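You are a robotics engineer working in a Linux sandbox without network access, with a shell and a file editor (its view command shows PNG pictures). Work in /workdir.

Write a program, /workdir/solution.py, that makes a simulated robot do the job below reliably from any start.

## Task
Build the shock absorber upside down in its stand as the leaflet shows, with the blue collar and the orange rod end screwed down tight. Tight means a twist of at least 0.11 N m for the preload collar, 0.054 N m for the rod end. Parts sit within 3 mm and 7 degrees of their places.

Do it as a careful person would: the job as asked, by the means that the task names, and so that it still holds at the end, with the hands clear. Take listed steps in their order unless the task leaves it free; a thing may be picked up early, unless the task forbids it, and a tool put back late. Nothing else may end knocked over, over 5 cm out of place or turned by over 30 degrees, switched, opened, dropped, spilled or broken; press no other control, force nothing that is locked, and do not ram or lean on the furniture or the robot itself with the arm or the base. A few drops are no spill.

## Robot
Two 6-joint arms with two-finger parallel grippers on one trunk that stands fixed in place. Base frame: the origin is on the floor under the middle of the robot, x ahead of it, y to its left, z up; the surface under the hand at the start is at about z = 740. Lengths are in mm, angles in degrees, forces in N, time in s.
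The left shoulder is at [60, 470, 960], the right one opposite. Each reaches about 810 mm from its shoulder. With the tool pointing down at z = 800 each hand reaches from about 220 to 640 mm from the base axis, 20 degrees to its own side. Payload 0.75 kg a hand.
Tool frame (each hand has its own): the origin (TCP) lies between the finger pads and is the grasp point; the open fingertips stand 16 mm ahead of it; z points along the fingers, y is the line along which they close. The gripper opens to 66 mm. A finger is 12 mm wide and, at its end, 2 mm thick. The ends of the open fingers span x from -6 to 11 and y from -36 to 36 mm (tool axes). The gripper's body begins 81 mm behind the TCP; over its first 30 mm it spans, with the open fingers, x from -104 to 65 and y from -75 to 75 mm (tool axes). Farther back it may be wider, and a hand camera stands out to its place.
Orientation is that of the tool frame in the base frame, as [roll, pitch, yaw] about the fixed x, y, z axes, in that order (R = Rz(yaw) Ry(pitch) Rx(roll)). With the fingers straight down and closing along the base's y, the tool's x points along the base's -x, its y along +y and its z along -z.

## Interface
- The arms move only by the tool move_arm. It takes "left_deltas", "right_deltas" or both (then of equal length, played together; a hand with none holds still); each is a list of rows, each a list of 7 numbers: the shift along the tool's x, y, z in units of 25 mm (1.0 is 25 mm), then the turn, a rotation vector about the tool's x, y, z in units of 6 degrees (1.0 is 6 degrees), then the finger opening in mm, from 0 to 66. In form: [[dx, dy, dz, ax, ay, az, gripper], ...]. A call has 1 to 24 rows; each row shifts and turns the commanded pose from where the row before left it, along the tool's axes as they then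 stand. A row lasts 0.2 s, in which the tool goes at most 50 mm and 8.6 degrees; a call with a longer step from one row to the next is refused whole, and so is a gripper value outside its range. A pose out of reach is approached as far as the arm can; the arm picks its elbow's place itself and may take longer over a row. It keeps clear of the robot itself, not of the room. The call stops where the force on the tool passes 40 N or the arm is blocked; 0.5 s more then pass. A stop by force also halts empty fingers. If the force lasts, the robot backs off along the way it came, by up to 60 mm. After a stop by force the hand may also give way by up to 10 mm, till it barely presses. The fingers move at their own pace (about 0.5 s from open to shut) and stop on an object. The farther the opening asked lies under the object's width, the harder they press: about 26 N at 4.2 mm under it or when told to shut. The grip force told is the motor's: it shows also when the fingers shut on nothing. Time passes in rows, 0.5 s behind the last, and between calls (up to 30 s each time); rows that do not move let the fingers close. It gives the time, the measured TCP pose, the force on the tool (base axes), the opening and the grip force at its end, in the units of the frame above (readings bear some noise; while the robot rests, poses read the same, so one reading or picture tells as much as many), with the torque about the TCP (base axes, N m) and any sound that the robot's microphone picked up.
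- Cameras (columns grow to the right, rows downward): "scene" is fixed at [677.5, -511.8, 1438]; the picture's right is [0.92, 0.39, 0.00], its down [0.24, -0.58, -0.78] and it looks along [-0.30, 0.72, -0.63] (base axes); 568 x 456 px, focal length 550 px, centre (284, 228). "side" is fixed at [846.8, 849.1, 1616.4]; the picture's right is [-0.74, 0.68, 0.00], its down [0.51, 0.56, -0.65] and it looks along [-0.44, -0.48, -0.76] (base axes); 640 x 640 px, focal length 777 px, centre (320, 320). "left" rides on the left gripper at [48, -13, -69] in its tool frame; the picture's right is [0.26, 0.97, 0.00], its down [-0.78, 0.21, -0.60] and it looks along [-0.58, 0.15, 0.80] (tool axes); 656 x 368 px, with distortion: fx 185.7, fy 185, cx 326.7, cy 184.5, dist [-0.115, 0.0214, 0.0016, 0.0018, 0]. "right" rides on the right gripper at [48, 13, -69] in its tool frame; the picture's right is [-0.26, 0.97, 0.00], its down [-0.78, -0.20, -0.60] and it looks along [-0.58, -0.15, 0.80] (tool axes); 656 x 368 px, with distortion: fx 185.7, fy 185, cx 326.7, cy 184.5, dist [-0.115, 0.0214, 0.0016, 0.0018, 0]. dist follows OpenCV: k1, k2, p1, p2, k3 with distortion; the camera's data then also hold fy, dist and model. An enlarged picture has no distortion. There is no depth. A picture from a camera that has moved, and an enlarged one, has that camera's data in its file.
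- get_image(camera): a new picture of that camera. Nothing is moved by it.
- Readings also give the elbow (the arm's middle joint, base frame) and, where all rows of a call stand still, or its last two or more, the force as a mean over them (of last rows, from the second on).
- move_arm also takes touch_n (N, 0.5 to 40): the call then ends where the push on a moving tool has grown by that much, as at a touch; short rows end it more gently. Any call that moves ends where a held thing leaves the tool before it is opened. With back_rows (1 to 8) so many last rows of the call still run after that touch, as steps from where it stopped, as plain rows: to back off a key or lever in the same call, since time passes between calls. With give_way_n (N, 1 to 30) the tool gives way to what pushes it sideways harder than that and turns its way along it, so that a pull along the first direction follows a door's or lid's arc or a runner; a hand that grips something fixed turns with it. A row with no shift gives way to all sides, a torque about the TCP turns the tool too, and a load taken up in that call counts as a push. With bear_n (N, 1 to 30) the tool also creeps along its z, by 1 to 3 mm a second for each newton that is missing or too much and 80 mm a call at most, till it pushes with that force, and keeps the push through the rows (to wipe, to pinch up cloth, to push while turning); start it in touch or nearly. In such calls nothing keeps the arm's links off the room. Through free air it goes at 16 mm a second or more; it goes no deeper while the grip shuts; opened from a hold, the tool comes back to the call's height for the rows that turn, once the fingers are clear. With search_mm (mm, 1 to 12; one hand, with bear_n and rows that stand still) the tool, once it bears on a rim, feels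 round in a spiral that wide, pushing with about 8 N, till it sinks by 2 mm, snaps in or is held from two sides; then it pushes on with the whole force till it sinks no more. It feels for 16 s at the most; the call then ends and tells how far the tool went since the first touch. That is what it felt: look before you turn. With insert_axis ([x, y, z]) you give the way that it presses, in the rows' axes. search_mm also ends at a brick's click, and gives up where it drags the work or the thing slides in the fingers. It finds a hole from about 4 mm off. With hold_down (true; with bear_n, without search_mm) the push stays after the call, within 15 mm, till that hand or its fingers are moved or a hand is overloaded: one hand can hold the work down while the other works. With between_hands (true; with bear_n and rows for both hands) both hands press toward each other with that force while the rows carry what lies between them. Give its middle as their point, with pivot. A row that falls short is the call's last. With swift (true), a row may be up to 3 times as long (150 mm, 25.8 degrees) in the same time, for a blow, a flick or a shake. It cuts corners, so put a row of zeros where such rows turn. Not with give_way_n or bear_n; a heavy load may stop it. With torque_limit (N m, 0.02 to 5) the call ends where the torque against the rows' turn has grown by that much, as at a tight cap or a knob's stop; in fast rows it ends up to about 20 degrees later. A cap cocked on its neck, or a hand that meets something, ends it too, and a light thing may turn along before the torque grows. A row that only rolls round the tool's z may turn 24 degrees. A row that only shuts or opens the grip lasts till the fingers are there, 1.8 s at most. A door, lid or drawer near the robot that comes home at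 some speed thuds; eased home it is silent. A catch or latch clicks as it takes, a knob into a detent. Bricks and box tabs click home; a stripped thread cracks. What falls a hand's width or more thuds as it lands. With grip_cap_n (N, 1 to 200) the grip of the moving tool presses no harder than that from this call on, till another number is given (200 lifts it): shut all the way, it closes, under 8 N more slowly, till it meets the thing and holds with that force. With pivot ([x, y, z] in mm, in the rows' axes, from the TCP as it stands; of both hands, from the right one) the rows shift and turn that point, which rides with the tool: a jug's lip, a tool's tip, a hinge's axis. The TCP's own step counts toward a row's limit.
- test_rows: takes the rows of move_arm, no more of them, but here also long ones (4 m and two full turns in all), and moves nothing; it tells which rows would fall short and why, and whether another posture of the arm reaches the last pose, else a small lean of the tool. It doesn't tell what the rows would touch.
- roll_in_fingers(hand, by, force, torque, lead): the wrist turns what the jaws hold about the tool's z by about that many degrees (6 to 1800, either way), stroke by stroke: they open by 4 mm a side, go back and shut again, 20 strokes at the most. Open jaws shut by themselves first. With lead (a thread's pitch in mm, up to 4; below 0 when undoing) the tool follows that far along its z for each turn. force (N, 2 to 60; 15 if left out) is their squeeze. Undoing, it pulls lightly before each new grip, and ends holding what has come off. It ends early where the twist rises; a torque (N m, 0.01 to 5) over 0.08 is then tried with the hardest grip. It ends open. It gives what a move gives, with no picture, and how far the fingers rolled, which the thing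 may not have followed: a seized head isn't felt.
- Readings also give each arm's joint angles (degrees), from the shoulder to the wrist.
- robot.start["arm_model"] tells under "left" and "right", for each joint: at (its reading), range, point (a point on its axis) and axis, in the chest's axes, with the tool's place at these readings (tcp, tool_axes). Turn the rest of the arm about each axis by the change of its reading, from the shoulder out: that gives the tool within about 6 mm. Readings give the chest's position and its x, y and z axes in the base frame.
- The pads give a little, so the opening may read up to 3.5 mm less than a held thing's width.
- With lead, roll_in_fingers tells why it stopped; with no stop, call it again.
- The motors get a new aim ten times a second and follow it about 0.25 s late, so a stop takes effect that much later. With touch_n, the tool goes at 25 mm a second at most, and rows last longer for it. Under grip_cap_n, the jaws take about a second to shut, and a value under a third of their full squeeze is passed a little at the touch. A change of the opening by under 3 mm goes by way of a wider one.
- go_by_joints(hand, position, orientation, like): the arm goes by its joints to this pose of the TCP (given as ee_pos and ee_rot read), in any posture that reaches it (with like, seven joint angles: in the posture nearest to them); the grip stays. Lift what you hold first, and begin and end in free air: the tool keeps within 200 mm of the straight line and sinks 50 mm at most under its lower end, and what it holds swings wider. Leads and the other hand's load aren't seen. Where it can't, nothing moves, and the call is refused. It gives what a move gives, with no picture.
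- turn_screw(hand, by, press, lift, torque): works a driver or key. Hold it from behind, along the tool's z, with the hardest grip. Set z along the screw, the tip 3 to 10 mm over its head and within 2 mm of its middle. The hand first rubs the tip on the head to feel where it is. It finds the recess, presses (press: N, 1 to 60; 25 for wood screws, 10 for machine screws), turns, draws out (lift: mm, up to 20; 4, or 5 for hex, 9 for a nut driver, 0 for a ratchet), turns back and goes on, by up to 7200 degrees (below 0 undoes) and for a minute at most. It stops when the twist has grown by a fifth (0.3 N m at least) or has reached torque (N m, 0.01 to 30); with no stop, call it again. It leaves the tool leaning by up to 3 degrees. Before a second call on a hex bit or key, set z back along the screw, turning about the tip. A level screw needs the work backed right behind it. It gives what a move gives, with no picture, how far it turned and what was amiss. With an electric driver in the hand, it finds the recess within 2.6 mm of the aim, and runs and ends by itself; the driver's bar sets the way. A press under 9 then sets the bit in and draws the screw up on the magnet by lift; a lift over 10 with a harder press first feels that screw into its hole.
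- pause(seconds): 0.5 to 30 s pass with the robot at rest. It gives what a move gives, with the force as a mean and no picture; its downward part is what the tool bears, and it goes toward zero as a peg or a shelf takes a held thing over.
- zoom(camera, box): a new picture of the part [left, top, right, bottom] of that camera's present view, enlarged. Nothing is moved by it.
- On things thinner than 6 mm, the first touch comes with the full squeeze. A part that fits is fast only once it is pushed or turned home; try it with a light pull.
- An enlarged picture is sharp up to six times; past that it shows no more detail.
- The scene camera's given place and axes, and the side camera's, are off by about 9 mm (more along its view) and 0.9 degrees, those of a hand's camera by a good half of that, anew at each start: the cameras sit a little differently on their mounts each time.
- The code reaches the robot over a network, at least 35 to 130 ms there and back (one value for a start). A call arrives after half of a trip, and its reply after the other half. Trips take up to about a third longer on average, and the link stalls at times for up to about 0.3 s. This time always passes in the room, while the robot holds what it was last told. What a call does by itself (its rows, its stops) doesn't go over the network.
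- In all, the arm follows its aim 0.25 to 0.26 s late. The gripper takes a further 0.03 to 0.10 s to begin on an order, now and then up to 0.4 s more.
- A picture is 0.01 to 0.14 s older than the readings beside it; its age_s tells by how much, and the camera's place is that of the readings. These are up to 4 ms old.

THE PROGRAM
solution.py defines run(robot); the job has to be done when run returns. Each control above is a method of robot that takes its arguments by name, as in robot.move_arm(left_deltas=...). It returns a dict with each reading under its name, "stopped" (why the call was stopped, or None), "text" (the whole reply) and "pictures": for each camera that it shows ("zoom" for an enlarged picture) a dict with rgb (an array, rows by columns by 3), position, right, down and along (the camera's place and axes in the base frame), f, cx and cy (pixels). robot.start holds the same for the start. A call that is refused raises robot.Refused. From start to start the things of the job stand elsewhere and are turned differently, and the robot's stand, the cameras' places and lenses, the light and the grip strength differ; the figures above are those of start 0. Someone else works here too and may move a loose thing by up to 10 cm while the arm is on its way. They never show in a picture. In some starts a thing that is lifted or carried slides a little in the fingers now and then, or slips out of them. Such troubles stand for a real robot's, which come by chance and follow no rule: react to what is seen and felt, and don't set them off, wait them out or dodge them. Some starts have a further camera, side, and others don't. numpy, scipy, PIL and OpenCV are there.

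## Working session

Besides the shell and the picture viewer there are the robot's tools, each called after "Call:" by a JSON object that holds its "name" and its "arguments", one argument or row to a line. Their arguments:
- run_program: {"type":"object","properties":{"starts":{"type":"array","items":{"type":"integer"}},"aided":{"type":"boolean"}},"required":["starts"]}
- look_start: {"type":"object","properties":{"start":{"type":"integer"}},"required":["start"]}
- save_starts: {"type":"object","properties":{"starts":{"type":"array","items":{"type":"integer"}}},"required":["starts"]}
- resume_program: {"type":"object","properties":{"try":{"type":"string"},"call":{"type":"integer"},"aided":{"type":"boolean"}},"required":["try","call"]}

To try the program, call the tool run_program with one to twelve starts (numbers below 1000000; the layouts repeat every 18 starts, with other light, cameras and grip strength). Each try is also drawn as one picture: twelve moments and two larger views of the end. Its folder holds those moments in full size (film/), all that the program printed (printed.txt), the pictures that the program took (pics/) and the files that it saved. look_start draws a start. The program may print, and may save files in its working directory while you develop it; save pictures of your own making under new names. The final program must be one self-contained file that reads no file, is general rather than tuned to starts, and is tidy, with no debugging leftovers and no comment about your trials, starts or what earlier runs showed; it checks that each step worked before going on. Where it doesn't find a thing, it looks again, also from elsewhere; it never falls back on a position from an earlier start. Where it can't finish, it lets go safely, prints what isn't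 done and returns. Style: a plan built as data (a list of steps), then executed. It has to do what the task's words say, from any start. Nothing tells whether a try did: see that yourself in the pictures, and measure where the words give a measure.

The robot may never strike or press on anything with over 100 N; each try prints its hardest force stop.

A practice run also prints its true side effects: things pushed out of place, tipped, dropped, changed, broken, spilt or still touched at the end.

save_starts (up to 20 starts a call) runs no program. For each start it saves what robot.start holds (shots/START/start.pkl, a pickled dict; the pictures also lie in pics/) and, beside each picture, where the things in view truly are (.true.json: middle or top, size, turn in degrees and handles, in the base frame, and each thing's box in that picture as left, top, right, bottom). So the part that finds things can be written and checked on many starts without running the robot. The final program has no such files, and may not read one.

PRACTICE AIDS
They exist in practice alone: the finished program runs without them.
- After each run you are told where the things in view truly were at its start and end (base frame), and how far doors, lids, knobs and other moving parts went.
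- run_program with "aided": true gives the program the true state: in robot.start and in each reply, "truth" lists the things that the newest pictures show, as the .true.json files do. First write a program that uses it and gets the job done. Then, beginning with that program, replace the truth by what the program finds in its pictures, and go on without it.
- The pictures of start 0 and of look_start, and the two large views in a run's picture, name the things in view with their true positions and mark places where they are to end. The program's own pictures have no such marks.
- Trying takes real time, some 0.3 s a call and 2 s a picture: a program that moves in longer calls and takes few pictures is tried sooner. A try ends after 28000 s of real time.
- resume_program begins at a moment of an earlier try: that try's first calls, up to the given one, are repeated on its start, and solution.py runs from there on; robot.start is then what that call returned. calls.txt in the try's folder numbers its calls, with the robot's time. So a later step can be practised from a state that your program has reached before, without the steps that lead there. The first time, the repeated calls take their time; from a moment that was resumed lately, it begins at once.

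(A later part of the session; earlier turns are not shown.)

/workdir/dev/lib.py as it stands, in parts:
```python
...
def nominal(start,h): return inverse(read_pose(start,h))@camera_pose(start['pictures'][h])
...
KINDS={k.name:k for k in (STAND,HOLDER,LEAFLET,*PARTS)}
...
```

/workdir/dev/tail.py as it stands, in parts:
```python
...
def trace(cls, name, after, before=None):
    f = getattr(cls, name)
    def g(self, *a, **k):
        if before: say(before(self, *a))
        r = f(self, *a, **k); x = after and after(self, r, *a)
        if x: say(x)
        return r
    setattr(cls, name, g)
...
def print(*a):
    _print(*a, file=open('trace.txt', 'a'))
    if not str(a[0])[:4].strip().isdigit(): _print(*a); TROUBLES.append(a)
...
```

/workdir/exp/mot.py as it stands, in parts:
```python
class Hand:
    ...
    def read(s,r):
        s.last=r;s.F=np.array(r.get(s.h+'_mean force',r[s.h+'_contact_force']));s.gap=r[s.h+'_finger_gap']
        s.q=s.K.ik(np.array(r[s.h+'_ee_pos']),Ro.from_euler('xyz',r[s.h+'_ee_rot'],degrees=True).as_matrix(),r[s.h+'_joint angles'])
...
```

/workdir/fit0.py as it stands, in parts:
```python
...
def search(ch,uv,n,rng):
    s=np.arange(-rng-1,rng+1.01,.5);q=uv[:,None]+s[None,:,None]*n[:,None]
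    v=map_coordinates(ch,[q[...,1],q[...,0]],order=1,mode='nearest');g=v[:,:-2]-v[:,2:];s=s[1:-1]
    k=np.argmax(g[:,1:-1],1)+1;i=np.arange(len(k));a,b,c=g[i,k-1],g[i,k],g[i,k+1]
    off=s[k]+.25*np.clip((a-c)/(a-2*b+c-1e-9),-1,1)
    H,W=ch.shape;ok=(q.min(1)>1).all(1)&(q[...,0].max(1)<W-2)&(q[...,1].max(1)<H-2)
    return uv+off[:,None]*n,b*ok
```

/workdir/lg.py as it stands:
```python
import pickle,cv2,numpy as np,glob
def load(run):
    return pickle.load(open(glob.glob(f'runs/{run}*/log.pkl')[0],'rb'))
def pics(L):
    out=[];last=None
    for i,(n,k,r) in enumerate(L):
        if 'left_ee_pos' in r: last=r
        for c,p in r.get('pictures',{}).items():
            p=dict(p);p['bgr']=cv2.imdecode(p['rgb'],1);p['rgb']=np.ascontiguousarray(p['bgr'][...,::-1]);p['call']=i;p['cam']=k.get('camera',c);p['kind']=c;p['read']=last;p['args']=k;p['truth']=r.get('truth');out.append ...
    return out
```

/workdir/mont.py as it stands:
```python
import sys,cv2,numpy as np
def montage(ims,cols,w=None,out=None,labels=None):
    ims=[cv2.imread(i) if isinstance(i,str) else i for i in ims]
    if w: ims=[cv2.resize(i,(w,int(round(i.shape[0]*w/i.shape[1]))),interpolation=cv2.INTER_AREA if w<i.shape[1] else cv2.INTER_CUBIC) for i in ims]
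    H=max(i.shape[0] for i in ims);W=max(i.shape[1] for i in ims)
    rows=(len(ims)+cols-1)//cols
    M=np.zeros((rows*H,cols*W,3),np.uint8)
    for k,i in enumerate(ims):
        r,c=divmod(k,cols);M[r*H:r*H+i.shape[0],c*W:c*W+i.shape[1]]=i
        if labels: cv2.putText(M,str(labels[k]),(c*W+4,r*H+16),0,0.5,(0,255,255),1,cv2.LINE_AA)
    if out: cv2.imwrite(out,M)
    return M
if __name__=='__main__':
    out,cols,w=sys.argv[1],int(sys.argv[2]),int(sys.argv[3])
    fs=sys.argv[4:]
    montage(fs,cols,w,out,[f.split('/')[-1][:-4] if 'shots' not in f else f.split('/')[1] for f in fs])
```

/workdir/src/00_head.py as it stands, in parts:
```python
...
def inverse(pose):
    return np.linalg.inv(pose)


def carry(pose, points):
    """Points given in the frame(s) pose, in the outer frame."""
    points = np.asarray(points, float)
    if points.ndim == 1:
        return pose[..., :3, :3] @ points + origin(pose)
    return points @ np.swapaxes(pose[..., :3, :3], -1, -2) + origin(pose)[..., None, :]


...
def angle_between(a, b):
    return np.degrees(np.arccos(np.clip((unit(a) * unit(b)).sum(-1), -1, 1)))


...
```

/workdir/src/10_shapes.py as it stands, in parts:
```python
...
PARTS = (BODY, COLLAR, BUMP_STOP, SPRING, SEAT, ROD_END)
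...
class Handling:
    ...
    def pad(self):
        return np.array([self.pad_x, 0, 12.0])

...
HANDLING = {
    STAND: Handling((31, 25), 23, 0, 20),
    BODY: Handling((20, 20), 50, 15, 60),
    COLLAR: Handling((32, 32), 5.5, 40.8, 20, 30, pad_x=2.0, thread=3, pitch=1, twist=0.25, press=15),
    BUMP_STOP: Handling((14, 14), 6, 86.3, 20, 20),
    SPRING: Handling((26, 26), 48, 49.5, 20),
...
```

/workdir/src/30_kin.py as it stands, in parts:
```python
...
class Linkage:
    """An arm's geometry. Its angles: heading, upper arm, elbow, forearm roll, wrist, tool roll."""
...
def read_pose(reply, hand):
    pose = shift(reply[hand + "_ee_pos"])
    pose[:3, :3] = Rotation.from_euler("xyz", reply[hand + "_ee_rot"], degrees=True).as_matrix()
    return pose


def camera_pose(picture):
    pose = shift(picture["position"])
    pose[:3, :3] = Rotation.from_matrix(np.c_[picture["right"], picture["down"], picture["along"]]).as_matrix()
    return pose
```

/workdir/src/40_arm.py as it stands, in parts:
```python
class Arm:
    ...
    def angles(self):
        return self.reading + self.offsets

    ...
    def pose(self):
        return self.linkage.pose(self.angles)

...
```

View /workdir/v/a.jpg

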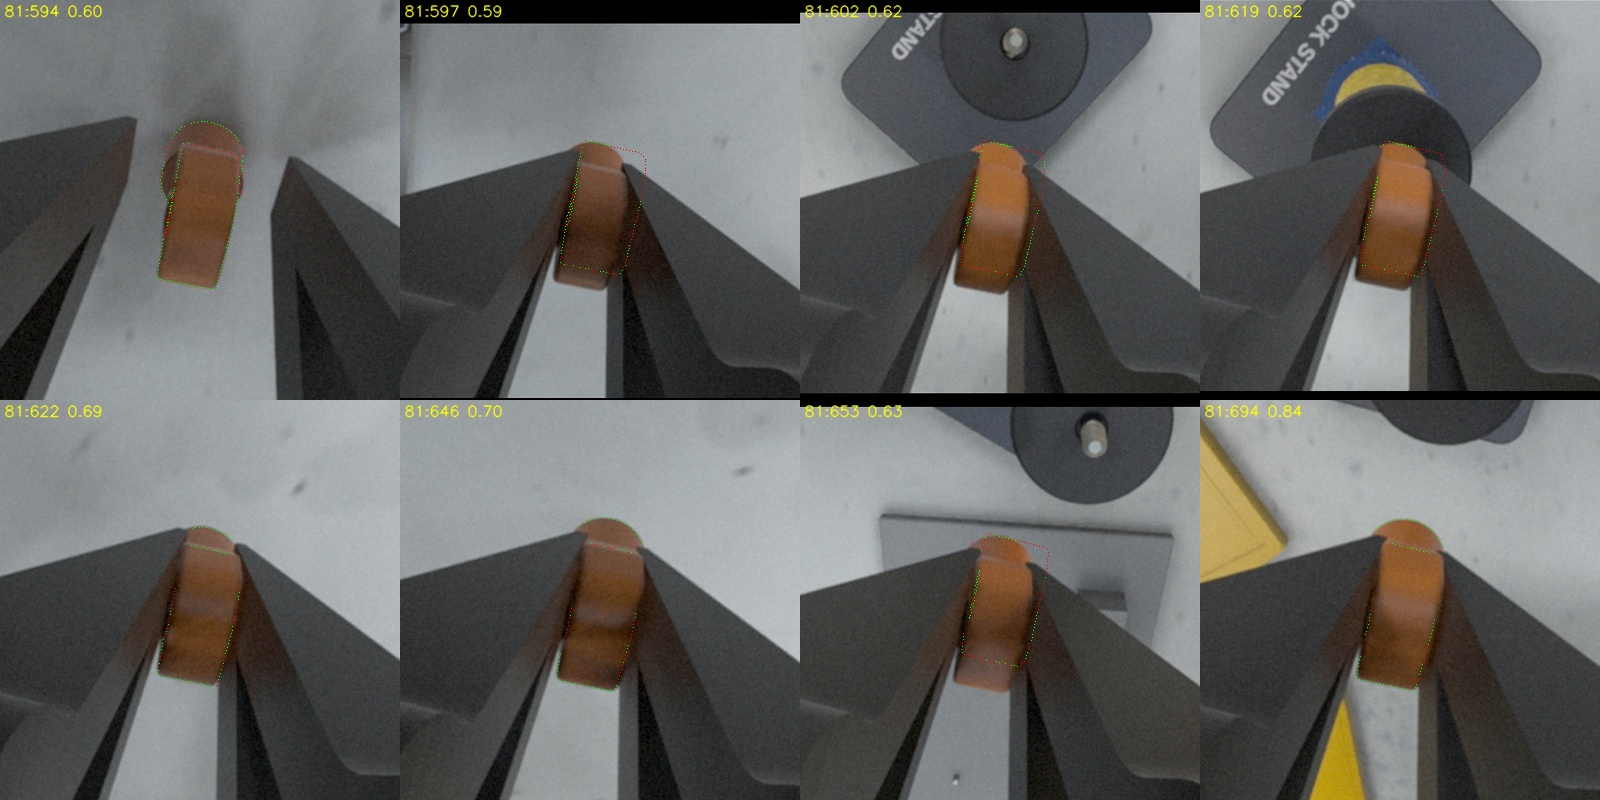

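```bash
cd /workdir/dev; export OMP_NUM_THREADS=1 OPENBLAS_NUM_THREADS=1; cat > slip.py <<'E'
from lib import *
import re
for d in sorted(glob.glob(f'/workdir/runs/{sys.argv[1]}_start*'),key=lambda d:int(d.split('start')[1])):
    s=int(d.split('start')[1]);L=pickle.load(open(d+'/log.pkl','rb'))
    K={h:Linkage(L[0][2],h) for h in ('left','right')};off={}
    for n,k,r in L[60:]:
        if n=='zoom':
            h=k['camera'];off[h]=K[h].angles(r['tool'])-K[h].angles(camera_pose(r['pictures']['zoom'])@inverse(nominal(L[0][2],h)))
    cur=None;print('==',s)
    def flush():
        if cur and len(cur[2])>2:
            a=np.array([x[1] for x in cur[2]]);dd=a-a[0]
            out=[];last=np.zeros(4)
            for (i,_),e in zip(cur[2],dd):
                if (abs(e-last)>[2,2,1.6,2.5]).any(): out.append(f'{i}:{e.round().astype(int)}');last=e
            if out: print('  ',cur[0],cur[1],cur[2][0][0],'-',cur[2][-1][0],' '.join(out)[:230])
    for i,(n,k,r) in enumerate(L):
        if n!='move_arm': continue
        h='left' if 'left_deltas' in k else 'right'
        if k[h+'_deltas'][-1][6]!=0:
            if cur and cur[0]==h: flush();cur=None
            continue
        P=K[h].pose(K[h].angles(read_pose(r,h))+off[h]);T={t['name']:t for t in r.get('truth',[]) if t['name'] in [p.name for p in PARTS]}
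        if not cur:
            g=r[h+'_finger_gap'];nm=min(PARTS,key=lambda p:abs(HANDLING[p].widths[1]-1.3-g)).name;cur=(h,nm,[])
        if cur[0]==h and cur[1] in T:
            t=T[cur[1]];kind=KINDS[cur[1]]
            if not cur[2]: loc=carry(inverse(P),np.array(t['centre']));ax=P[:3,:3].T@Z;t0=t['tilt'];H=HANDLING[kind];loc0=H.pad()+ax*(kind.height/2-H.hold);bias=np.array(t['centre'])-carry(P,loc0)
            cur[2].append((i,np.r_[carry(inverse(P),np.array(t['centre'])-bias),t['tilt']-angle_between(P[:3,:3]@ax,Z)]))
E
python slip.py 025 | head -120
```

```text
== 72
   left shock body 94 - 124 123:[-2 -1 -1 -1]
   left preload collar 149 - 178 157:[ 0  0 -2  0]
   left preload collar 194 - 197 195:[-3 -2  0  0] 196:[-5  1  1  0] 197:[-1  2  0  0]
   left preload collar 205 - 211 209:[-2 -2  0  0] 210:[-4  1  0  0] 211:[-1  2  0  1]
   left preload collar 216 - 224 221:[-4 -2 -1 -1] 222:[-5  2 -2 -1] 223:[ 0  3 -1  0]
   left preload collar 230 - 259 234:[-4 -3 -1  0] 235:[-3 -3 -3  0] 243:[-5 -1 -4  1] 248:[-5 -1 -7  1] 252:[-4 -1 -8 -1] 258:[ -4   0 -10  -1]
   right bump stop 288 - 298 292:[ 1 -1  0 -3]
   left bump stop 314 - 340 317:[-1  0 -2  0]
   left coil spring 359 - 390 367:[ 0 -1 -2  0]
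   left spring seat 408 - 427 411:[  1  -2   0 -30] 412:[  1  -2   0 -36]
   left spring seat 442 - 474 449:[ 0 -1 -2  0]
   right rod end 500 - 510 504:[ 0 -2  1 -2]
   left rod end 534 - 562 538:[ 3 -2 -3  1] 560:[ 0 -1 -3  1]
   left rod end 599 - 605 604:[-2  0  0  0]
   left rod end 611 - 615 615:[-2  0  0 -1]
   left rod end 664 - 670 669:[-2  0  0  1]
   left rod end 675 - 679 678:[-3  0  0  1]
== 73
   left preload collar 141 - 166 160:[ 1  1  1 -3]
   left preload collar 193 - 198 195:[-3 -2 -1  0] 196:[-4  1  0  0] 197:[-1  2 -1  0]
   left preload collar 204 - 209 206:[-1  0 -1  3] 208:[-3  1  0  4] 209:[-1  1 -1 -1]
   left preload collar 216 - 262 221:[ 0  0 -2 -1] 223:[ 1  0 -4 -1] 231:[ 1  0 -6 -1] 233:[ 2  0 -8 -2] 247:[  3   0 -10   0] 260:[  5   0 -11   2]
== 74
   right preload collar 154 - 166 157:[-4 -3  0 -2] 158:[ -5   4   1 -15] 165:[ -3   5   0 -13]
   left preload collar 235 - 239 237:[-3 -1  0  0] 239:[-2  1  0  1]
   left preload collar 245 - 248 246:[-2 -2  0 -1] 247:[-4  1 -1 -1]
   left preload collar 253 - 258 255:[-4 -3 -1  0] 256:[-6  2 -1 -1]
   left preload collar 265 - 271 267:[-2 -2  0  0] 268:[-3  1  0  0]
   left preload collar 278 - 310 284:[-2 -1 -3  0] 293:[-2 -1 -5  0] 307:[-1 -2 -7  0]
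   right rod end 571 - 581 574:[ 1  2  3 -2]
   left rod end 708 - 712 712:[2 1 0 0]
== 75
   left shock body 92 - 132 93:[4 0 7 0] 99:[ 5 -1 10  0]
   left preload collar 192 - 224 196:[-2 -1  0  0]
   left preload collar 240 - 244 241:[-2 -2  0  0] 242:[-2  1  1  0]
   left preload collar 252 - 257 254:[-3 -2 -1 -1] 255:[-4  1 -1 -1]
   left preload collar 274 - 316 278:[-2 -2  0  0] 279:[-4  1  0  0] 299:[-3  1 -2  0] 302:[-5  1 -4 -1] 307:[-7  2 -7 -1]
   left bump stop 332 - 361 340:[-2  0  0  0]
   left coil spring 378 - 408 381:[-1  0 -2  1]
   left spring seat 476 - 499 479:[-2  0 -2  0]
   left rod end 520 - 549 528:[ 0 -2 -1 -2] 547:[-1  1 -1 -3]
   left rod end 643 - 648 646:[-2  0  1 -1]
   left rod end 674 - 697 680:[ 2  1  0 -1]
== 76
   left coil spring 93 - 102 94:[ 20 -16   4  -1] 95:[ 36 -15   6   0] 97:[45 -6  9 -1] 102:[ 34 -13   6   0]
   left shock body 122 - 150 128:[-2  1  0  1]
   left preload collar 229 - 232 230:[-2 -1  0  0] 231:[-3  1  0  0] 232:[0 1 0 0]
   left preload collar 239 - 244 243:[-3  1  0  0] 244:[-1  1  0  0]
   left preload collar 262 - 289 273:[-1 -2 -2 -1]
   right bump stop 305 - 316 309:[ 1 -2 -1  0]
   left bump stop 334 - 360 338:[ 0 -2  0  0]
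   left coil spring 377 - 409 380:[-2  0  0  0]
   left rod end 512 - 547 522:[ 0 -2  0  0] 546:[-1  1  0 -2]
   left rod end 580 - 584 584:[-3 -1 -1  0]
== 77
   left shock body 101 - 125 108:[-1  2  1  0]
   left preload collar 183 - 218 192:[-2  1  1  0]
   left preload collar 237 - 242 239:[-3 -3 -1 -1] 240:[-4  2  0 -1] 241:[-1  2  0 -2]
   left preload collar 249 - 253 251:[-4 -3 -1  0] 252:[-5  2 -1  0] 253:[-2  3  0  0]
   left preload collar 265 - 268 266:[-2 -2  0  0] 267:[-4  2 -1 -1] 268:[-1  2 -1  0]
   left preload collar 275 - 310 279:[-4 -3  0 -3] 280:[-6 -1  0 -2] 288:[-6  1 -2 -1] 299:[-4  2 -4 -4]
   left coil spring 376 - 408 383:[-2  0  1  0]
   left spring seat 428 - 457 431:[  0   0   0 -25] 432:[ -1   1   1 -46] 452:[ -2   1   0 -49] 455:[ -1   1   0 -52]
   left bump stop 531 - 536 534:[-3 -3 -1  0] 535:[-7  1 -1 -1]
   left rod end 567 - 571 570:[-2  0 -1  0]
   left rod end 643 - 648 647:[-2  0  0  1]
== 80
   left shock body 96 - 261 102:[-2  0  0  0] 103:[-3 -1  1  0] 131:[-3  0  1  6] 132:[-3  0  1  9] 136:[-3  0  2 -9] 174:[-3  0  1 -5] 178:[-2 -1  1 -8] 179:[-2  0  0 -4] 180:[-2  0  1 -1] 183:[ -2   0   0 -14] 201:[ -2  -1  -1 -17] 202:[-2  0  0 -7] 206:[ 
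   right preload collar 290 - 298 294:[-1 -2  1  0]
   left preload collar 316 - 353 319:[-3 -1 -2  0]
   left preload collar 371 - 377 375:[-4 -2 -1  0] 376:[-4  1 -1  0] 377:[-1  2  0  0]
   left preload collar 383 - 388 385:[-3 -1 -1 -1] 386:[-3  1 -1 -1] 387:[0 1 0 1]
   left preload collar 393 - 398 395:[-4 -2 -1 -2] 396:[-4  2 -1 -1] 397:[1 1 0 0]
   left preload collar 405 - 427 408:[-1  0 -3 -1] 422:[-1 -1 -5 -1]
   left bump stop 486 - 509 489:[-3 -1 -3 -2]
   left coil spring 530 - 602 539:[-2  0 -1  0] 556:[-2  1  1  0] 570:[-3 -1  0 -5] 592:[-3  1  0 -5] 602:[-4  1  0 -8]
   right spring seat 634 - 645 640:[-2 -2  0  0] 644:[-1 -1  0 -2]
   left spring seat 664 - 692 667:[-2 -2 -2  0]
   left rod end 765 - 791 768:[ 1 -3 -2  0] 769:[ 3 -4 -2  0] 791:[ 0  0 -2  0]
   left rod end 808 - 813 811:[-2 -1  0  1] 813:[-1  1  0  0]
   left rod end 852 - 856 854:[-2 -2  0  0] 855:[-4  0  1 -1]
   left rod end 861 - 865 864:[-2  0  0 -1]
   left rod end 894 - 899 897:[ 3  2  0 -1] 898:[5 0 0 0]
   left rod end 915 - 938 918:[-2 -1  1 -1]
== 81
   left shock body 98 - 126 118:[ 0  2 -1 -1]
   right preload collar 151 - 162 155:[ 0  0 -2  0]
   left preload collar 194 - 226 208:[ 1 -2 -1  1]
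   left preload collar 256 - 262 259:[-3 -2 -1 -1] 260:[-4  2 -1  0] 261:[-1  2 -1 -1]
   left preload collar 279 - 308 291:[-1 -1 -2 -1] 307:[ 0 -1 -4 -2]
   left bump stop 322 - 354 331:[-1  0  0 -3]
   right spring seat 445 - 461 448:[ 0 -1 -2  0]
   left spring seat 479 - 531 526:[ 0  0  0 -3]
   right rod end 563 - 574 566:[ 0  0 -2  0]
   left rod end 595 - 630 605:[ 1  1  0 -5] 617:[ 1  1 -1 -8] 620:[ 0 -1 -1 -7] 625:[ 0 -1 -1 -4]
   left rod end 644 - 669 654:[ 2 -3  2  0] 661:[ 0 -1  0  0]
   left rod end 686 - 746 690:[3 0 0 0]
   left bump stop 760 - 766 762:[-5 -3 -1  0] 763:[-7  3  0  0] 764:[-5  4 -1 -1]
   left rod end 774 - 780 779:[-2  1  0 -2]
   left rod end 803 - 809 808:[-2 -1  0  0]
   left rod end 832 - 834 833:[-3 -1  0  1]
== 83
   right shock body 114 - 142 120:[-1  1  4  1]
   right preload collar 172 - 182 175:[ -2   0   0 -14]
   left preload collar 243 - 246 244:[-3 -3  0 -1] 245:[-5  1  0 -1]
   left preload collar 254 - 260 258:[-3 -1  1  0] 259:[-3  1 -1 -2]
   left preload collar 266 - 271 270:[-2  0  1  0]
   left preload collar 276 - 281 280:[-3  1 -1  0]
   left preload collar 288 - 328 291:[-3 -2  0 -1] 316:[-2 -1 -3 -3] 323:[-1  0 -4 -3] 325:[ 0  0 -6 -3]
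   right coil spring 401 - 412 404:[ 19 -20   2 -23] 405:[ 38   5   3 -12] 406:[33 12  4 -4]
   left coil spring 431 - 470 468:[-1  0 -1 -4]
   left spring seat 487 - 525 495:[ 2 -2 -1  0] 518:[ 2 -1  0 -3]
   left rod end 581 - 601 585:[ 2 -1 -1  1] 596:[ 0 -1  1  0]
   left rod end 657 - 661 658:[-2 -1  0  1] 659:[-3  1 -1  1] 660:[ 0  1 -1  0]
   left rod end 670 - 673 672:[-3 -2  0  0] 673:[-4  0  1  0]
   left rod end 691 - 694 694:[-3  0  0 -1]
   left rod end 700 - 702 702:[-2 -1  1 -1]
   left rod end 717 - 721 720:[-2  0  0 -1]
== 85Exception ignored on flushing sys.stdout:
BrokenPipeError: [Errno 32] Broken pipe
```

```bash
cd /workdir/runs/025_start80; awk '$1>=80 && $1<=262' trace.txt | grep -v "see stand\|travel" | cut -c1-330 | head -50; cd ../025_start75; awk '$1>=80 && $1<=135' trace.txt | grep -v "see stand\|travel" | cut -c1-330 | head -30
```

```text
  81     recognise stand True [438. 233. 755.] y118.4 t0.0 | err [2. 8. 0.] y-62 t0
  81     recognise holder True [441.1 -57.6 750.5] y-89.9 t0.0 | err [ 2.1  8.4 -0.5] y-90 t0
  81     recognise leaflet True [410.4 576.  872.5] y-93.2 t0.0 | err [ 2.4 11.  -0.5] y-93 t0 (old)
  81     recognise shock body True [473.6  -9.  803.5] y4.1 t0.0 | err [ 2.6  7.  -0.5] y-90 t0
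  81     recognise coil spring True [504.1  96.2 772. ] y-33.1 t0.0 | err [2.1 8.2 0. ] y104 t0
  81     recognise preload collar True [ 470.3 -267.1  744.5] y-44.1 t0.0 | err [2.3 8.9 0.5] y-143 t0
  81     recognise rod end True [362.9 -75.1 753.3] y68.8 t0.0 | err [2.9 6.9 0.3] y-108 t0
  81     recognise spring seat True [ 325.9 -179.   746. ] y-88.5 t0.0 | err [2.9 9.  0. ] y-121 t0
  81     recognise bump stop True [453.4  39.5 747. ] y-83.2 t90.0 | err [1.4 6.5 1. ] y-2 t90
  81 STEP bring the stand within reach  t=131 real=391 cpu=51
  81 STEP put the shock body into the stand  t=131 real=391 cpu=51
  81     grasp shock body 2.1 left direct=True lean 20 q [-48. -25.  42.  -3.  52.   9.]
  83       see shock body 0.82 [474.1 -10.9 804.6] y4.1 t0.4 | err [3.1 5.1 0.6] y-90 t0
  84       see holder 0.72 [441.2 -57.  751.6] y-89.9 t0.7 | err [2.2 9.  0.6] y-90 t0
  84     grasp shock body 2.1 left direct=True lean 20 q [-50. -24.  42.   2.  53.  -6.]
  87       see shock body 0.79 [473.1 -10.5 805.2] y-89.9 t0.4 | err [2.1 5.5 1.2] y-90 t0
  89       settle [ 2.1  2.1 14.7] [-0.  -2.4  0.7] [-0.2 -0.6 -0.4] ang 0.2 F1
  92       settle [-1.1  2.2  4.1] [ 1.  -0.3  0.4] [ 0.3  0.9 -0.5] ang 0.4 F1
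  93       see shock body 0.82 [473.1 -10.7 805.7] y-89.9 t0.3 | err [2.1 5.3 1.7] y-90 t0
  95       settle [ 0.7  1.  -1. ] [-0.6 -1.3 -0.3] [-0.5  0.5 -1.1] ang 0.7 F2
  96       grip left 0 -> 18.7
 101       see shock body 0.80 [471.5 -10.9 840.3] y-89.9 t0.4 | err [2.5 5.1 2.3] y-82 t0
 101       in hand [ 2.4  0.2 11.7] axis [-19.1   0.4] gap 18.7
 101   insert shock body
 105       see shock body 0.82 [456.2 227.8 851.5] y-61.4 t0.7 | err [-0.8  6.8  0.5] y-52 t1
 105       in hand [ 2.9  0.1 12.6] axis [-19.2   0.3] gap 18.7
 111       lower to 775.1 True (2.0,-0.6,5.4|-4) (0.0,-0.2,6.0|-4) (2.6,0.2,1.6|-0) (-0.3,0.2,1.5|0) (0.8,0.7,-0.9|1)
 112       see shock body 0.83 [433.8 231.5 832.1] y-62.2 t0.4 | err [-1.2  6.5  0.1] y-53 t1
 112       in hand [ 2.9  0.1 12.6] axis [-19.2   0.3] gap 18.7
 131       lower to 766.1 False (1.2,1.1,7.0|0) (-1.2,0.9,7.1|2) (-0.5,0.3,6.8|1) (0.3,-0.7,6.2|1) (0.2,-0.1,6.0|2) (0.8,0.7,2.2|4) (0.1,0.6,1.5|4) (-0.1,0.4,1.5|5) (-0.9,0.1,1.3|8) (-0.7,0.1,1.3|9) (-0.7,0.0,1.3|8) (-0.6,-0.0,1.3|7) (-0.5,0.1,1.3|9) (-0.5,0.1,1.3|9) (-0.6,-0.3,1.2|12) (-0.3,-0.4,1.1|10) (-0.4,-0.4,1.0|12) (-0.5
 135       see shock body 0.07 [458.8 225.4 850. ] y-61.7 t3.6 | err [-0.2  6.4 -1. ] y-54 t10
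 135       see shock body 0.57 [459.  225.5 846.7] y-62.3 t11.9 | err [-0.   6.5 -4.3] y-54 t10
 135       in hand [ 2.6  0.2 16.6] axis [-8.2  0.4] gap 18.7
 139       lower to 775.0 True (2.6,1.3,1.1|2) (2.5,0.5,-0.5|0) (-0.7,-0.7,0.1|1)
 140       see shock body 0.83 [436.1 231.4 833.7] y-61.5 t2.5 | err [ 0.1  6.4 -0.3] y-51 t2
 140       in hand [ 2.6  0.2 15.2] axis [-11.1   0.3] gap 18.7
 170       lower to 766.0 True (-0.3,0.7,10.1|0) (0.5,-1.2,10.3|2) (-1.5,-0.7,10.4|1) (-1.1,-0.4,10.1|-1) (-0.9,-0.3,9.9|0) (3.2,2.3,5.6|2) (2.5,0.4,4.3|1) (-0.2,-0.5,4.3|0) (0.7,0.5,1.9|4) (0.7,0.4,1.8|4) (0.6,0.3,1.7|5) (0.1,0.3,1.5|7) (-0.9,-0.5,0.9|9) (-0.9,-0.5,1.0|10) (-0.8,-0.5,0.9|10) (-0.8,-0.5,1.0|9) (-0.6,-0.5,1.0|8) 
 178       lower to 761.0 False (2.2,2.1,5.1|4) (2.0,2.0,5.2|2) (0.0,0.4,5.5|4) (-2.9,-2.0,4.9|10) (-2.6,-2.0,5.0|6) (-1.2,-1.2,5.0|7) (-1.5,-1.6,4.7|14) (2.6,1.7,4.9|2)
 182       see shock body 0.15 [456.9 224.5 849. ] y-61.7 t2.0 | err [-0.1  6.5 -2. ] y-53 t7
 182       see shock body 0.42 [454.7 225.1 846.6] y-62.4 t11.5 | err [-2.3  7.1 -4.4] y-53 t7
 182       in hand [ 3.8  0.  17.2] axis [0.  0.3] gap 18.7
 188       lower to 775.2 True (-0.4,-0.2,6.6|-0) (0.7,0.6,1.9|1) (2.0,1.1,-1.5|2) (1.6,0.8,-3.5|1) (0.4,0.2,-4.6|0)
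 189       see shock body 0.39 [434.3 233.8 828.5] y-61.8 t0.3 | err [-2.7  6.8 -3.5] y-53 t5
 189       see shock body 0.54 [438.2 232.7 830.6] y-62.0 t6.9 | err [ 1.2  5.7 -1.4] y-53 t5
 189       in hand [ 1. -0. 15.] axis [-6.7  0.2] gap 18.7
 197       lower to 766.2 True (-0.1,0.2,6.2|1) (0.4,0.6,1.1|4) (-0.5,0.4,0.1|3) (-0.6,0.5,-0.0|4) (-0.7,0.6,-0.1|4) (-0.7,0.7,-0.2|4) (-0.8,0.7,-0.2|4) (-0.8,0.7,-0.2|2)
 201       lower to 761.2 False (-1.7,0.4,4.1|10) (-2.7,-0.7,3.6|14) (0.8,1.7,4.2|5) (2.3,2.8,4.1|1)
 205       see shock body 0.11 [458.1 225.9 847.4] y-61.9 t0.1 | err [ 1.1  5.9 -2.6] y-55 t7
 205       see shock body 0.53 [456.8 226.4 845. ] y-62.3 t9.3 | err [-0.2  6.4 -5. ] y-55 t7
 205       in hand [ 1.7  0.1 17.9] axis [2.3 0.3] gap 18.7
  80     recognise stand True [372.7 116.9 755. ] y62.6 t0.0 | err [-2.3  0.9  0. ] y62 t0
  80     recognise holder True [ 364.3 -128.8  750.5] y-79.9 t0.0 | err [-1.7  1.2 -0.5] y-80 t0 (old)
  80     recognise leaflet True [356.3 451.8 872.5] y-88.5 t0.0 | err [-3.7  6.8 -0.5] y-89 t0 (old)
  80     recognise shock body True [387.2 -74.8 803.5] y90.3 t0.0 | err [-1.8  0.2 -0.5] y-80 t0
  80     recognise coil spring True [385.2  14.4 772. ] y-71.3 t0.0 | err [-2.8  0.4  0. ] y71 t0
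  80     recognise preload collar True [ 309.8 -207.8  748.4] y-166.0 t14.6 | err [-2.2 -1.8  0.4] y169 t15
  80     recognise rod end True [249.6  12.8 753.3] y59.4 t0.0 | err [-2.4  0.8  0.3] y57 t0
  80     recognise spring seat True [466.2 -83.4 746. ] y-64.1 t0.0 | err [-2.8  1.6  0. ] y104 t0
  80     recognise bump stop True [458.5  -3.4 745.2] y-52.4 t0.0 | err [-3.5  1.6  0.2] y61 t0
  80 STEP bring the stand within reach  t=132 real=363 cpu=54
  80 STEP put the shock body into the stand  t=132 real=363 cpu=54
  80     grasp shock body 2.7 left direct=True lean 20 q [-59. -24.  41.  -0.  53.   1.]
  82       see shock body 0.79 [387.1 -75.6 804.6] y90.3 t0.4 | err [-1.9 -0.6  0.6] y-80 t0
  83       see holder 0.90 [ 363.6 -130.2  751.2] y-80.1 t0.3 | err [-2.4 -0.2  0.2] y-80 t0
  83     grasp shock body 2.7 left direct=True lean 20 q [-58. -24.  41.  -3.  53.   8.]
  86       see shock body 0.80 [387.  -75.9 805.6] y-80.1 t0.4 | err [-2.  -0.9  1.6] y-80 t0
  87       settle [-1.3  3.9  8.6] [-0.6  0.1 -0.5] ang 0.2 F2
  90       settle [-0.4  0.5  5.7] [ 1.  -2.5  0.8] [-0.2 -0.8 -0.1] ang 0.3 F2
  91       see shock body 0.81 [387.2 -76.  805.8] y-80.1 t0.3 | err [-1.8 -1.   1.8] y-80 t0
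  91       settle [-0.7 -0.5 -0.3] ang 0.4 F0
  92       grip left 0 -> 18.6
  97       see shock body 0.15 [386.5 -75.8 841.5] y-80.1 t0.4 | err [-2.5 -0.8 11.5] y-77 t0
  97       see shock body 0.83 [386.7 -75.9 832.7] y-80.1 t0.2 | err [-2.3 -0.9  2.7] y-77 t0
  97       in hand [ 6.2  0.1 18.9] axis [-18.9  -0.2] gap 18.6
  97   insert shock body
 102       see shock body 0.81 [377.4 138.7 849.3] y62.9 t0.5 | err [-3.6  0.7  1.3] y68 t0
 102       in hand [ 7.1  0.1 22.2] axis [-18.9  -0. ] gap 18.6
 109       lower to 776.3 True (0.6,-2.0,5.6|1) (1.6,-1.3,5.9|-0) (-0.0,-0.4,5.8|0) (-0.2,-0.1,1.1|2) (-1.1,-1.0,-1.5|2) (1.3,0.1,-2.1|1)
 110       see shock body 0.78 [373.  117.7 831.7] y63.1 t0.2 | err [-3.   0.7  1.7] y68 t1
 110       in hand [ 7.1  0.1 22.2] axis [-18.9   0. ] gap 18.6
```

```bash
cd /workdir/runs/025_start85; awk '$1>=520 && $1<=700' trace.txt | grep -v "see stand\|settle" | cut -c1-200 | head -64
```

```text
 520     travel left [305.  35. 847.] err [ 2.4 -3.  -6.3] q [-58. -36.  56.  -6.  78. -41.]
 521       see spring seat 0.95 [283.9  36.8 749.9] y132.2 t1.4 | err [ 1.9 -3.2  3.9] y42 t0
 521     grasp spring seat 1.5 left direct=True lean 10 q [-60. -31.  63.  -7.  65. -38.]
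 522     travel left [304.  30. 847.] err [ 1.1  0.5 -2.3] q [-58. -36.  55.  -6.  79. -38.]
 524       see spring seat 0.91 [284.   36.5 749. ] y-138.6 t0.6 | err [ 2.  -3.5  3. ] y42 t0
 528       see spring seat 0.86 [284.3  36.7 748.9] y-138.3 t0.1 | err [ 2.3 -3.3  2.9] y42 t0
 531       grip left 0 -> 27.8
 533       see spring seat 0.83 [285.   38.1 779.6] y-138.8 t4.9 | err [ 2.  -3.9  2.6] y42 t0
 533       in hand [ 2.8 -0.  10.7] axis [5.5 0.2] gap 27.8
 533   insert spring seat
 535     travel left [439.  56. 907.] err [-0.6  2.9  0.1] q [ -47.  -37.   44.   -2.   78. -162.]
 537       shaft tip off [ -0.1  -0.5 115. ] [449.9  32.9 814.7] y100.2 t0.2 | err [ 3.9 -5.1  1.7] y-80 t0
 538       see spring seat 0.79 [439.8  55.2 895.5] y-4.5 t5.1 | err [ 2.8 -4.8  3.5] y177 t5
 538       in hand [ 2.9 -0.1 10.8] axis [10.2  0.1] gap 27.8
 543       lower to 877.2 True (0.9,-0.4,9.3|0) (1.8,-0.1,4.7|3) (0.6,-0.5,2.5|2) (0.3,1.4,-0.7|2)
 544       see spring seat 0.78 [449.3  32.6 882.3] y-5.0 t0.8 | err [ 3.3 -5.4  3.3] y176 t1
 544       in hand [ 2.9 -0.1 10.8] axis [10.2  0.1] gap 27.8
 550       lower to 868.2 True (0.7,1.0,6.2|2) (0.9,0.5,5.5|1) (0.3,-0.5,3.3|1) (0.2,-0.2,3.0|1) (0.6,0.9,-1.8|2) (-0.4,-0.3,-4.4|2)
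 551       lower to 857.5 True (1.5,0.9,-2.0|3)
 555       lower to 852.0 True (1.5,0.8,1.5|0) (-1.5,-1.3,1.0|3) (-0.2,-0.5,0.5|5) (0.4,-0.1,0.4|2)
 556       see spring seat 0.76 [450.3  32.9 858.4] y-4.9 t0.3 | err [ 2.3 -5.1  3.4] y176 t0
 556       in hand [ 2.9 -0.1 10.8] axis [10.2  0.1] gap 27.8
 556     leave spring seat rel -104.0 z 855.0 stand 101.0
 560     travel left [443.  54. 922.] err [-0.3 -1.8  4.1] q [ -48.  -30.   28.   -0.   92. -158.]
 562       see spring seat 0.87 [450.1  32.5 859.3] y100.2 t0.8 | err [ 3.1 -5.5  4.3] y176 t0
 562 STEP put the rod end on  t=954 real=1984 cpu=103
 562     grasp rod end 8.2 left direct=False lean 0 q [-60. -26.  52.   0.  65. -46.]
 564     travel left [331.  -3. 857.] err [ 1.2  0.6 -0.3] q [-60. -33.  47.   0.  76. -46.]
 565       see rod end 0.73 [333.4  -3.  752.6] y168.1 t1.5 | err [ 2.4 -4.  -0.4] y168 t0
 565     grasp rod end 8.2 left direct=False lean 0 q [-60. -26.  51.  -0.  65. -48.]
 566     travel left [334.  -3. 857.] err [-0.8  1.7 -4.4] q [-60. -33.  48.  -0.  76. -48.]
 568       see rod end 0.66 [334.2  -3.3 753.2] y167.5 t0.3 | err [ 3.2 -4.3  0.2] y168 t0
 574       see rod end 0.63 [335.   -3.2 753.3] y166.1 t0.6 | err [ 4.  -4.2  0.3] y168 t0
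 576       grip left 0 -> 10.8
 578     grasp rod end 8.2 left direct=False lean 0 q [-60. -26.  51.   0.  65. -46.]
 579     travel left [335.  -3. 857.] err [-0.8  0.2  2.5] q [-60. -34.  47.  -0.  76. -46.]
 580       see rod end 0.72 [334.   -2.  752.9] y168.3 t1.4 | err [ 3.  -3.  -0.1] y168 t0
 580     grasp rod end 8.2 left direct=False lean 0 q [-60. -26.  51.  -0.  65. -48.]
 581     travel left [334.  -2. 857.] err [-0.2 -0.6  0.4] q [-60. -33.  47.   0.  76. -48.]
 583       see rod end 0.62 [335.1  -2.5 753.1] y167.4 t0.1 | err [ 4.1 -3.5  0.1] y168 t0
 589       see rod end 0.60 [335.8  -2.8 753.2] y166.1 t0.3 | err [ 4.8 -3.8  0.2] y168 t0
 590       grip left 0 -> 7.0
 592       see rod end 0.82 [335.8  -5.  789.6] y166.0 t0.9 | err [ 2.8 -4.   1.6] y168 t1
 592       in hand [ 1.6  0.2 10.6] axis [-0.7  0.3] gap 7.0
 592   set_down rod end
 593     travel left [326.  19. 796.] err [-0.1  1.7  3.1] q [-60. -35.  62.   0.  62.  -1.]
 594       see rod end 0.85 [325.3  21.4 786.3] y120.2 t0.4 | err [ 3.3 -4.6  1.3] y122 t2
 594       in hand [ 1.6  0.2 10.7] axis [-0.8  0.3] gap 7.0
 602       lower to 739.5 False (-0.8,-2.2,10.0|2) (-0.1,0.4,5.7|2) (-0.2,0.7,2.0|3) (0.0,0.5,2.0|7) (0.5,-0.8,1.9|9) (0.6,-1.0,1.9|11) (0.5,-0.7,1.9|2)
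 604     grasp rod end 8.0 left direct=False lean 0 q [-60. -31.  61.   0.  60.   0.]
 605     travel left [325.  20. 857.] err [1.5 0.3 0.8] q [-59. -39.  57.  -0.  71.   0.]
 606       see rod end 0.75 [325.1  19.7 752.9] y121.5 t1.5 | err [ 3.1 -4.3 -0.1] y122 t0
 606     grasp rod end 8.0 left direct=False lean 0 q [-60. -31.  61.  -0.  60.  -1.]
 607     travel left [325.  19. 857.] err [-1.3 -0.1  0.3] q [-60. -39.  58.   0.  71.  -1.]
 609       see rod end 0.70 [325.7  19.1 753.4] y121.5 t0.4 | err [ 3.7 -4.9  0.4] y122 t0
 614       see rod end 0.79 [326.1  19.  754.2] y121.0 t1.0 | err [ 4.1 -5.   1.2] y122 t0
 615       grip left 0 -> 7.0
 617       see rod end 0.86 [324.5  21.9 785.2] y121.0 t1.3 | err [ 2.5 -4.1  1.2] y122 t1
 617       in hand [ 1.1  0.1 10.2] axis [-0.1  0.1] gap 7.0
 617   set_down rod end
 618     travel left [325.  24. 795.] err [ 0.6  0.6 -0.3] q [-59. -35.  62.  -0.  62.   1.]
 619       see rod end 0.87 [325.7  25.4 782.9] y119.8 t0.2 | err [ 2.7 -3.6  0.9] y121 t1
 619       in hand [ 1.1  0.1 10.2] axis [-0.2  0.1] gap 7.0
 627       lower to 739.5 False (-0.1,0.2,11.8|2) (-0.0,0.0,7.3|2) (-0.3,-0.4,3.1|2) (0.3,-1.2,2.4|10) (0.5,-1.4,2.4|12) (0.7,-1.7,2.4|15) (0.2,-1.1,2.4|2)
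```

```bash
cd /workdir/dev; export OMP_NUM_THREADS=1 OPENBLAS_NUM_THREADS=1; python slip.py 025 | sed -n '/== 85/,$p' | grep -v "collar" | cut -c1-150 | head -30; python - <<'E'
import re,glob,numpy as np
for d in sorted(glob.glob('/workdir/runs/025_start*')):
    tr=open(d+'/trace.txt').read().split('\n');out=[];last=None;st=[]
    for l in tr:
        m=re.search(r'see (.*?) (\d\.\d\d) .*err \[(.*?)\]',l)
        if m:
            last=(m[1],np.array(m[3].split(),float))
            if m[1]=='stand' and int(l[:4])>82 and 'old' not in l: st.append(last[1][2])
        if 'grip left' in l or 'grip right' in l:
            x=f"{l.split()[2][0]}{last[0][-4:]}:{last[1][2]:.1f}"
            if not out or out[-1][:5]!=x[:5]: out.append(x)
    print(d[-2:],f'stand {np.median(st):.1f}±{np.std(st):.1f}',' '.join(out))
E
cd ../runs/025_start86;  awk '$1>=520 && $1<=585' trace.txt | grep -v "see stand\|settle" | cut -c1-200 | head -30;cd ../025_start80;  awk '$1>=728 && $1<=746' trace.txt | cut -c1-200 | head
```

```text
== 85
   left coil spring 97 - 106 98:[-33  15  12   0] 101:[-37  11  14   0] 102:[-37   8  14  -1] 104:[-34  15  13   0] 106:[-33  12  14  -1]
   right shock body 134 - 169 140:[-2 -1 -1  0] 162:[-1 -1  0 -3]
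   right bump stop 359 - 373 362:[3 1 0 0] 365:[5 0 0 0]
   left bump stop 402 - 423 406:[-2  0  0  0]
   right spring seat 499 - 512 502:[3 4 0 0] 508:[ 5  4  1 -3]
   left spring seat 531 - 555 534:[-2  1  0  0]
   left rod end 734 - 745 744:[ 1  0  0 -3]
== 86
   left coil spring 96 - 105 97:[25  2  5 -1] 98:[34  9  6  0] 99:[40 16  7  0] 100:[39 21  7  0] 101:[37 23  7  0]
   right shock body 126 - 155 132:[ 1 -3  1  0] 133:[ 4 -1  2  0]
   left bump stop 354 - 379 358:[ 0 -2 -1 -1]
   right coil spring 398 - 412 401:[-3 -4  0  0] 410:[-2 -3  0  3]
   left coil spring 432 - 464 435:[-1 -2 -1  0]
   right bump stop 635 - 646 636:[ 3  0 25 -1] 638:[ -16 -115   95    0] 639:[ -23 -193   43   -1] 641:[ -31 -196   19   -1] 642:[ -31 -196   16   -1]
   left rod end 665 - 697 668:[-1 -1 -2  0] 695:[ 1  3 -3  1]
   left rod end 724 - 728 727:[-2  0  1  0]
   left rod end 762 - 767 767:[-2  0 -1  0]
   left rod end 773 - 778 776:[-4 -1  0  1]
   left rod end 783 - 789 787:[-1 -2  0  0] 789:[-3  0  1 -1]
   left rod end 795 - 798 798:[-2  0 -1  0]
   left rod end 803 - 807 805:[-2 -1  0  0]
== 89
   left shock body 112 - 141 118:[ 3 -2  0  0] 119:[ 6 -1  1  0] 135:[ 6 -2  0  3] 139:[ 6 -1  0  1]
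72 stand -0.6±0.7 lbody:1.6 lllar:2.2 rstop:-0.7 lstop:3.0 lring:0.5 lseat:3.7 r end:-0.5 l end:0.0
73 stand 0.2±0.2 lbody:0.9 lllar:0.9 lstop:0.9
74 stand -0.2±0.2 lbody:0.2 rllar:-0.7 lllar:0.5 rstop:0.3 lstop:0.5 lring:-0.3 rseat:-0.3 lseat:1.0 r end:-0.1 l end:0.1
75 stand 0.6±0.4 lbody:1.8 rllar:1.3 lllar:2.8 lstop:1.8 lring:1.6 rseat:1.3 lseat:2.8 l end:1.5
76 stand 0.6±0.2 ltand:1.0 lbody:1.5 lllar:1.4 rstop:0.9 lstop:1.9 lring:0.8 lseat:2.1 r end:-0.2 l end:0.5
77 stand 0.8±0.2 lbody:1.3 rllar:-0.4 lllar:0.9 lstop:1.7 lring:0.5 lseat:1.7 l end:0.4
80 stand -0.2±0.3 lbody:1.7 rllar:-0.5 lllar:2.7 rstop:0.9 lstop:2.9 lring:1.2 rseat:0.2 lseat:3.3 r end:-0.4 l end:0.5
81 stand 0.9±0.2 lbody:2.2 rllar:1.2 lllar:1.9 lstop:2.5 lring:1.4 rseat:2.0 lseat:1.9 r end:0.7 l end:1.1
83 stand 0.2±0.3 rbody:-0.3 rllar:-0.4 lllar:1.5 lstop:1.0 rring:1.4 lring:0.4 lseat:1.3 r end:-0.1 l end:0.6
85 stand 2.3±0.4 ltand:2.4 rbody:0.5 rllar:1.1 lllar:2.6 rstop:1.0 lstop:2.4 lring:1.4 rseat:1.0 lseat:2.9 l end:0.3
86 stand 0.6±0.3 ltand:0.9 rbody:0.5 rllar:1.4 lllar:2.6 lstop:2.5 rring:-0.2 lring:1.8 lseat:1.9 r end:0.5 l end:0.2
89 stand 0.4±0.1 ltand:0.5 lbody:-0.2
 521       see spring seat 0.92 [334.7  49.6 857.8] y92.4 t0.8 | err [2.7 5.6 2.8] y-129 t0
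 521 STEP put the rod end on  t=843 real=1856 cpu=100
 521     grasp rod end 15.1 left direct=False lean 10 q [-52. -14.  27.   3.  67. -17.]
 522     travel left [440.  -3. 856.] err [ 1.2 -2.2 -0.4] q [-52. -25.  32.   2.  73. -17.]
 523       see rod end 0.74 [455.  -14.4 752.6] y143.8 t1.0 | err [ 5.   5.6 -0.4] y143 t0
 523     grasp rod end 15.1 left direct=False lean 20 q [-53. -23.  47.   8.  47. -21.]
 524     travel left [427.   6. 851.] err [-3.3  2.4 -5.4] q [-54. -37.  58.   8.  51. -22.]
 526       see rod end 0.77 [454.2 -14.7 753.4] y143.6 t0.4 | err [4.2 5.3 0.4] y143 t0
 531       see rod end 0.00 none
 532     recognise rod end False [454.2 -14.7 753.4] y143.6 t0.4 | err [4.2 5.3 0.4] y143 t0
 534     travel left [353.  35. 920.] err [-0.6 -0.   0.6] q [-56. -42.  51.   0.  81. -18.]
 536       see rod end 0.00 none
 537     travel left [336.  27. 920.] err [-0.9  0.1  0.8] q [-58. -42.  51.  -0.  81.  30.]
 539       see rod end 0.00 none
 540     travel left [356.  57. 920.] err [ 0.  -0.5  0.3] q [-54. -46.  57.   0.  79. -77.]
 542       see rod end 0.00 none
 543     travel left [ 300.  150. 1045.] err [-1.9  1.   2.6] q [-53. -71.  72.  -1.  89. -38.]
 546     travel left [ 380.  110. 1045.] err [ 0.3  1.3 -1.1] q [-50. -57.  51.   3.  91. -34.]
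 549     travel left [ 430.  130. 1045.] err [-0.3 -0.5 -2.6] q [-45. -59.  56.   7.  80. -31.]
 555     travel right [ 300. -150. 1045.] err [-3.2  2.6 -2.1] q [ 54. -71.  72.  -1.  89.  39.]
 558     travel right [ 380. -110. 1045.] err [-0.2 -0.6 -1. ] q [ 49. -56.  51.  -3.  92.  34.]
 561     travel right [ 430. -130. 1045.] err [ 0.8  0.6 -1.1] q [ 45. -59.  56.  -8.  80.  31.]
 563     recognise rod end True [454.  -13.4 753.3] y138.7 t0.0 | err [4.  6.6 0.3] y143 t0
 563     grasp rod end 14.9 left direct=False lean 10 q [-51. -14.  28.   2.  66. -11.]
 568     travel left [441.  -2. 856.] err [-3.9 -4.7 -6.7] q [-52. -25.  33.   2.  73. -11.]
 569       see rod end 0.79 [454.6 -14.6 753. ] y143.9 t0.8 | err [ 4.6  5.4 -0. ] y143 t0
 569     grasp rod end 15.1 left direct=False lean 20 q [-53. -23.  47.   8.  47. -21.]
 570     travel left [427.   6. 851.] err [-1.4  1.4 -3.8] q [-54. -37.  58.   8.  50. -21.]
 572       see rod end 0.71 [454.2 -14.7 753.4] y143.6 t0.4 | err [4.2 5.3 0.4] y143 t0
 580       see rod end 0.00 none
 729     grasp rod end 0.3 left direct=True lean 0 q [-61. -29.  58.   0.  62.  59.]
 734     travel left [315.   5. 857.] err [-1.6 -3.1 -5. ] q [-62. -36.  53.   1.  73.  58.]
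 735       see rod end 0.73 [316.6   1.  751.8] y58.1 t3.2 | err [ 2.6  3.  -1.2] y-121 t0
 735     grasp rod end 0.3 left direct=True lean 0 q [-61. -28.  56.  -0.  62.  61.]
 736     travel left [316.   1. 857.] err [ 0.1  2.3 -1.8] q [-61. -36.  53.  -0.  74.  60.]
 738       see rod end 0.72 [316.    1.7 753.7] y58.9 t0.6 | err [2.  3.7 0.7] y-121 t0
 739       settle [ 1.2  0.9 10. ] [ 0.5 -0.5  2.2] ang 0.2 F2
 742       settle [-1.6 -0.5  3.7] [ 1.1 -1.7 -0.9] [-0.  -0.3 -0.6] ang 0.2 F1
 743       see rod end 0.67 [315.5   1.  753.5] y58.4 t0.5 | err [1.5 3.  0.5] y-121 t0
 744       settle [ 1.1 -0.2 -0.3] [-0.4 -0.1 -0.6] ang 0.6 F2
```

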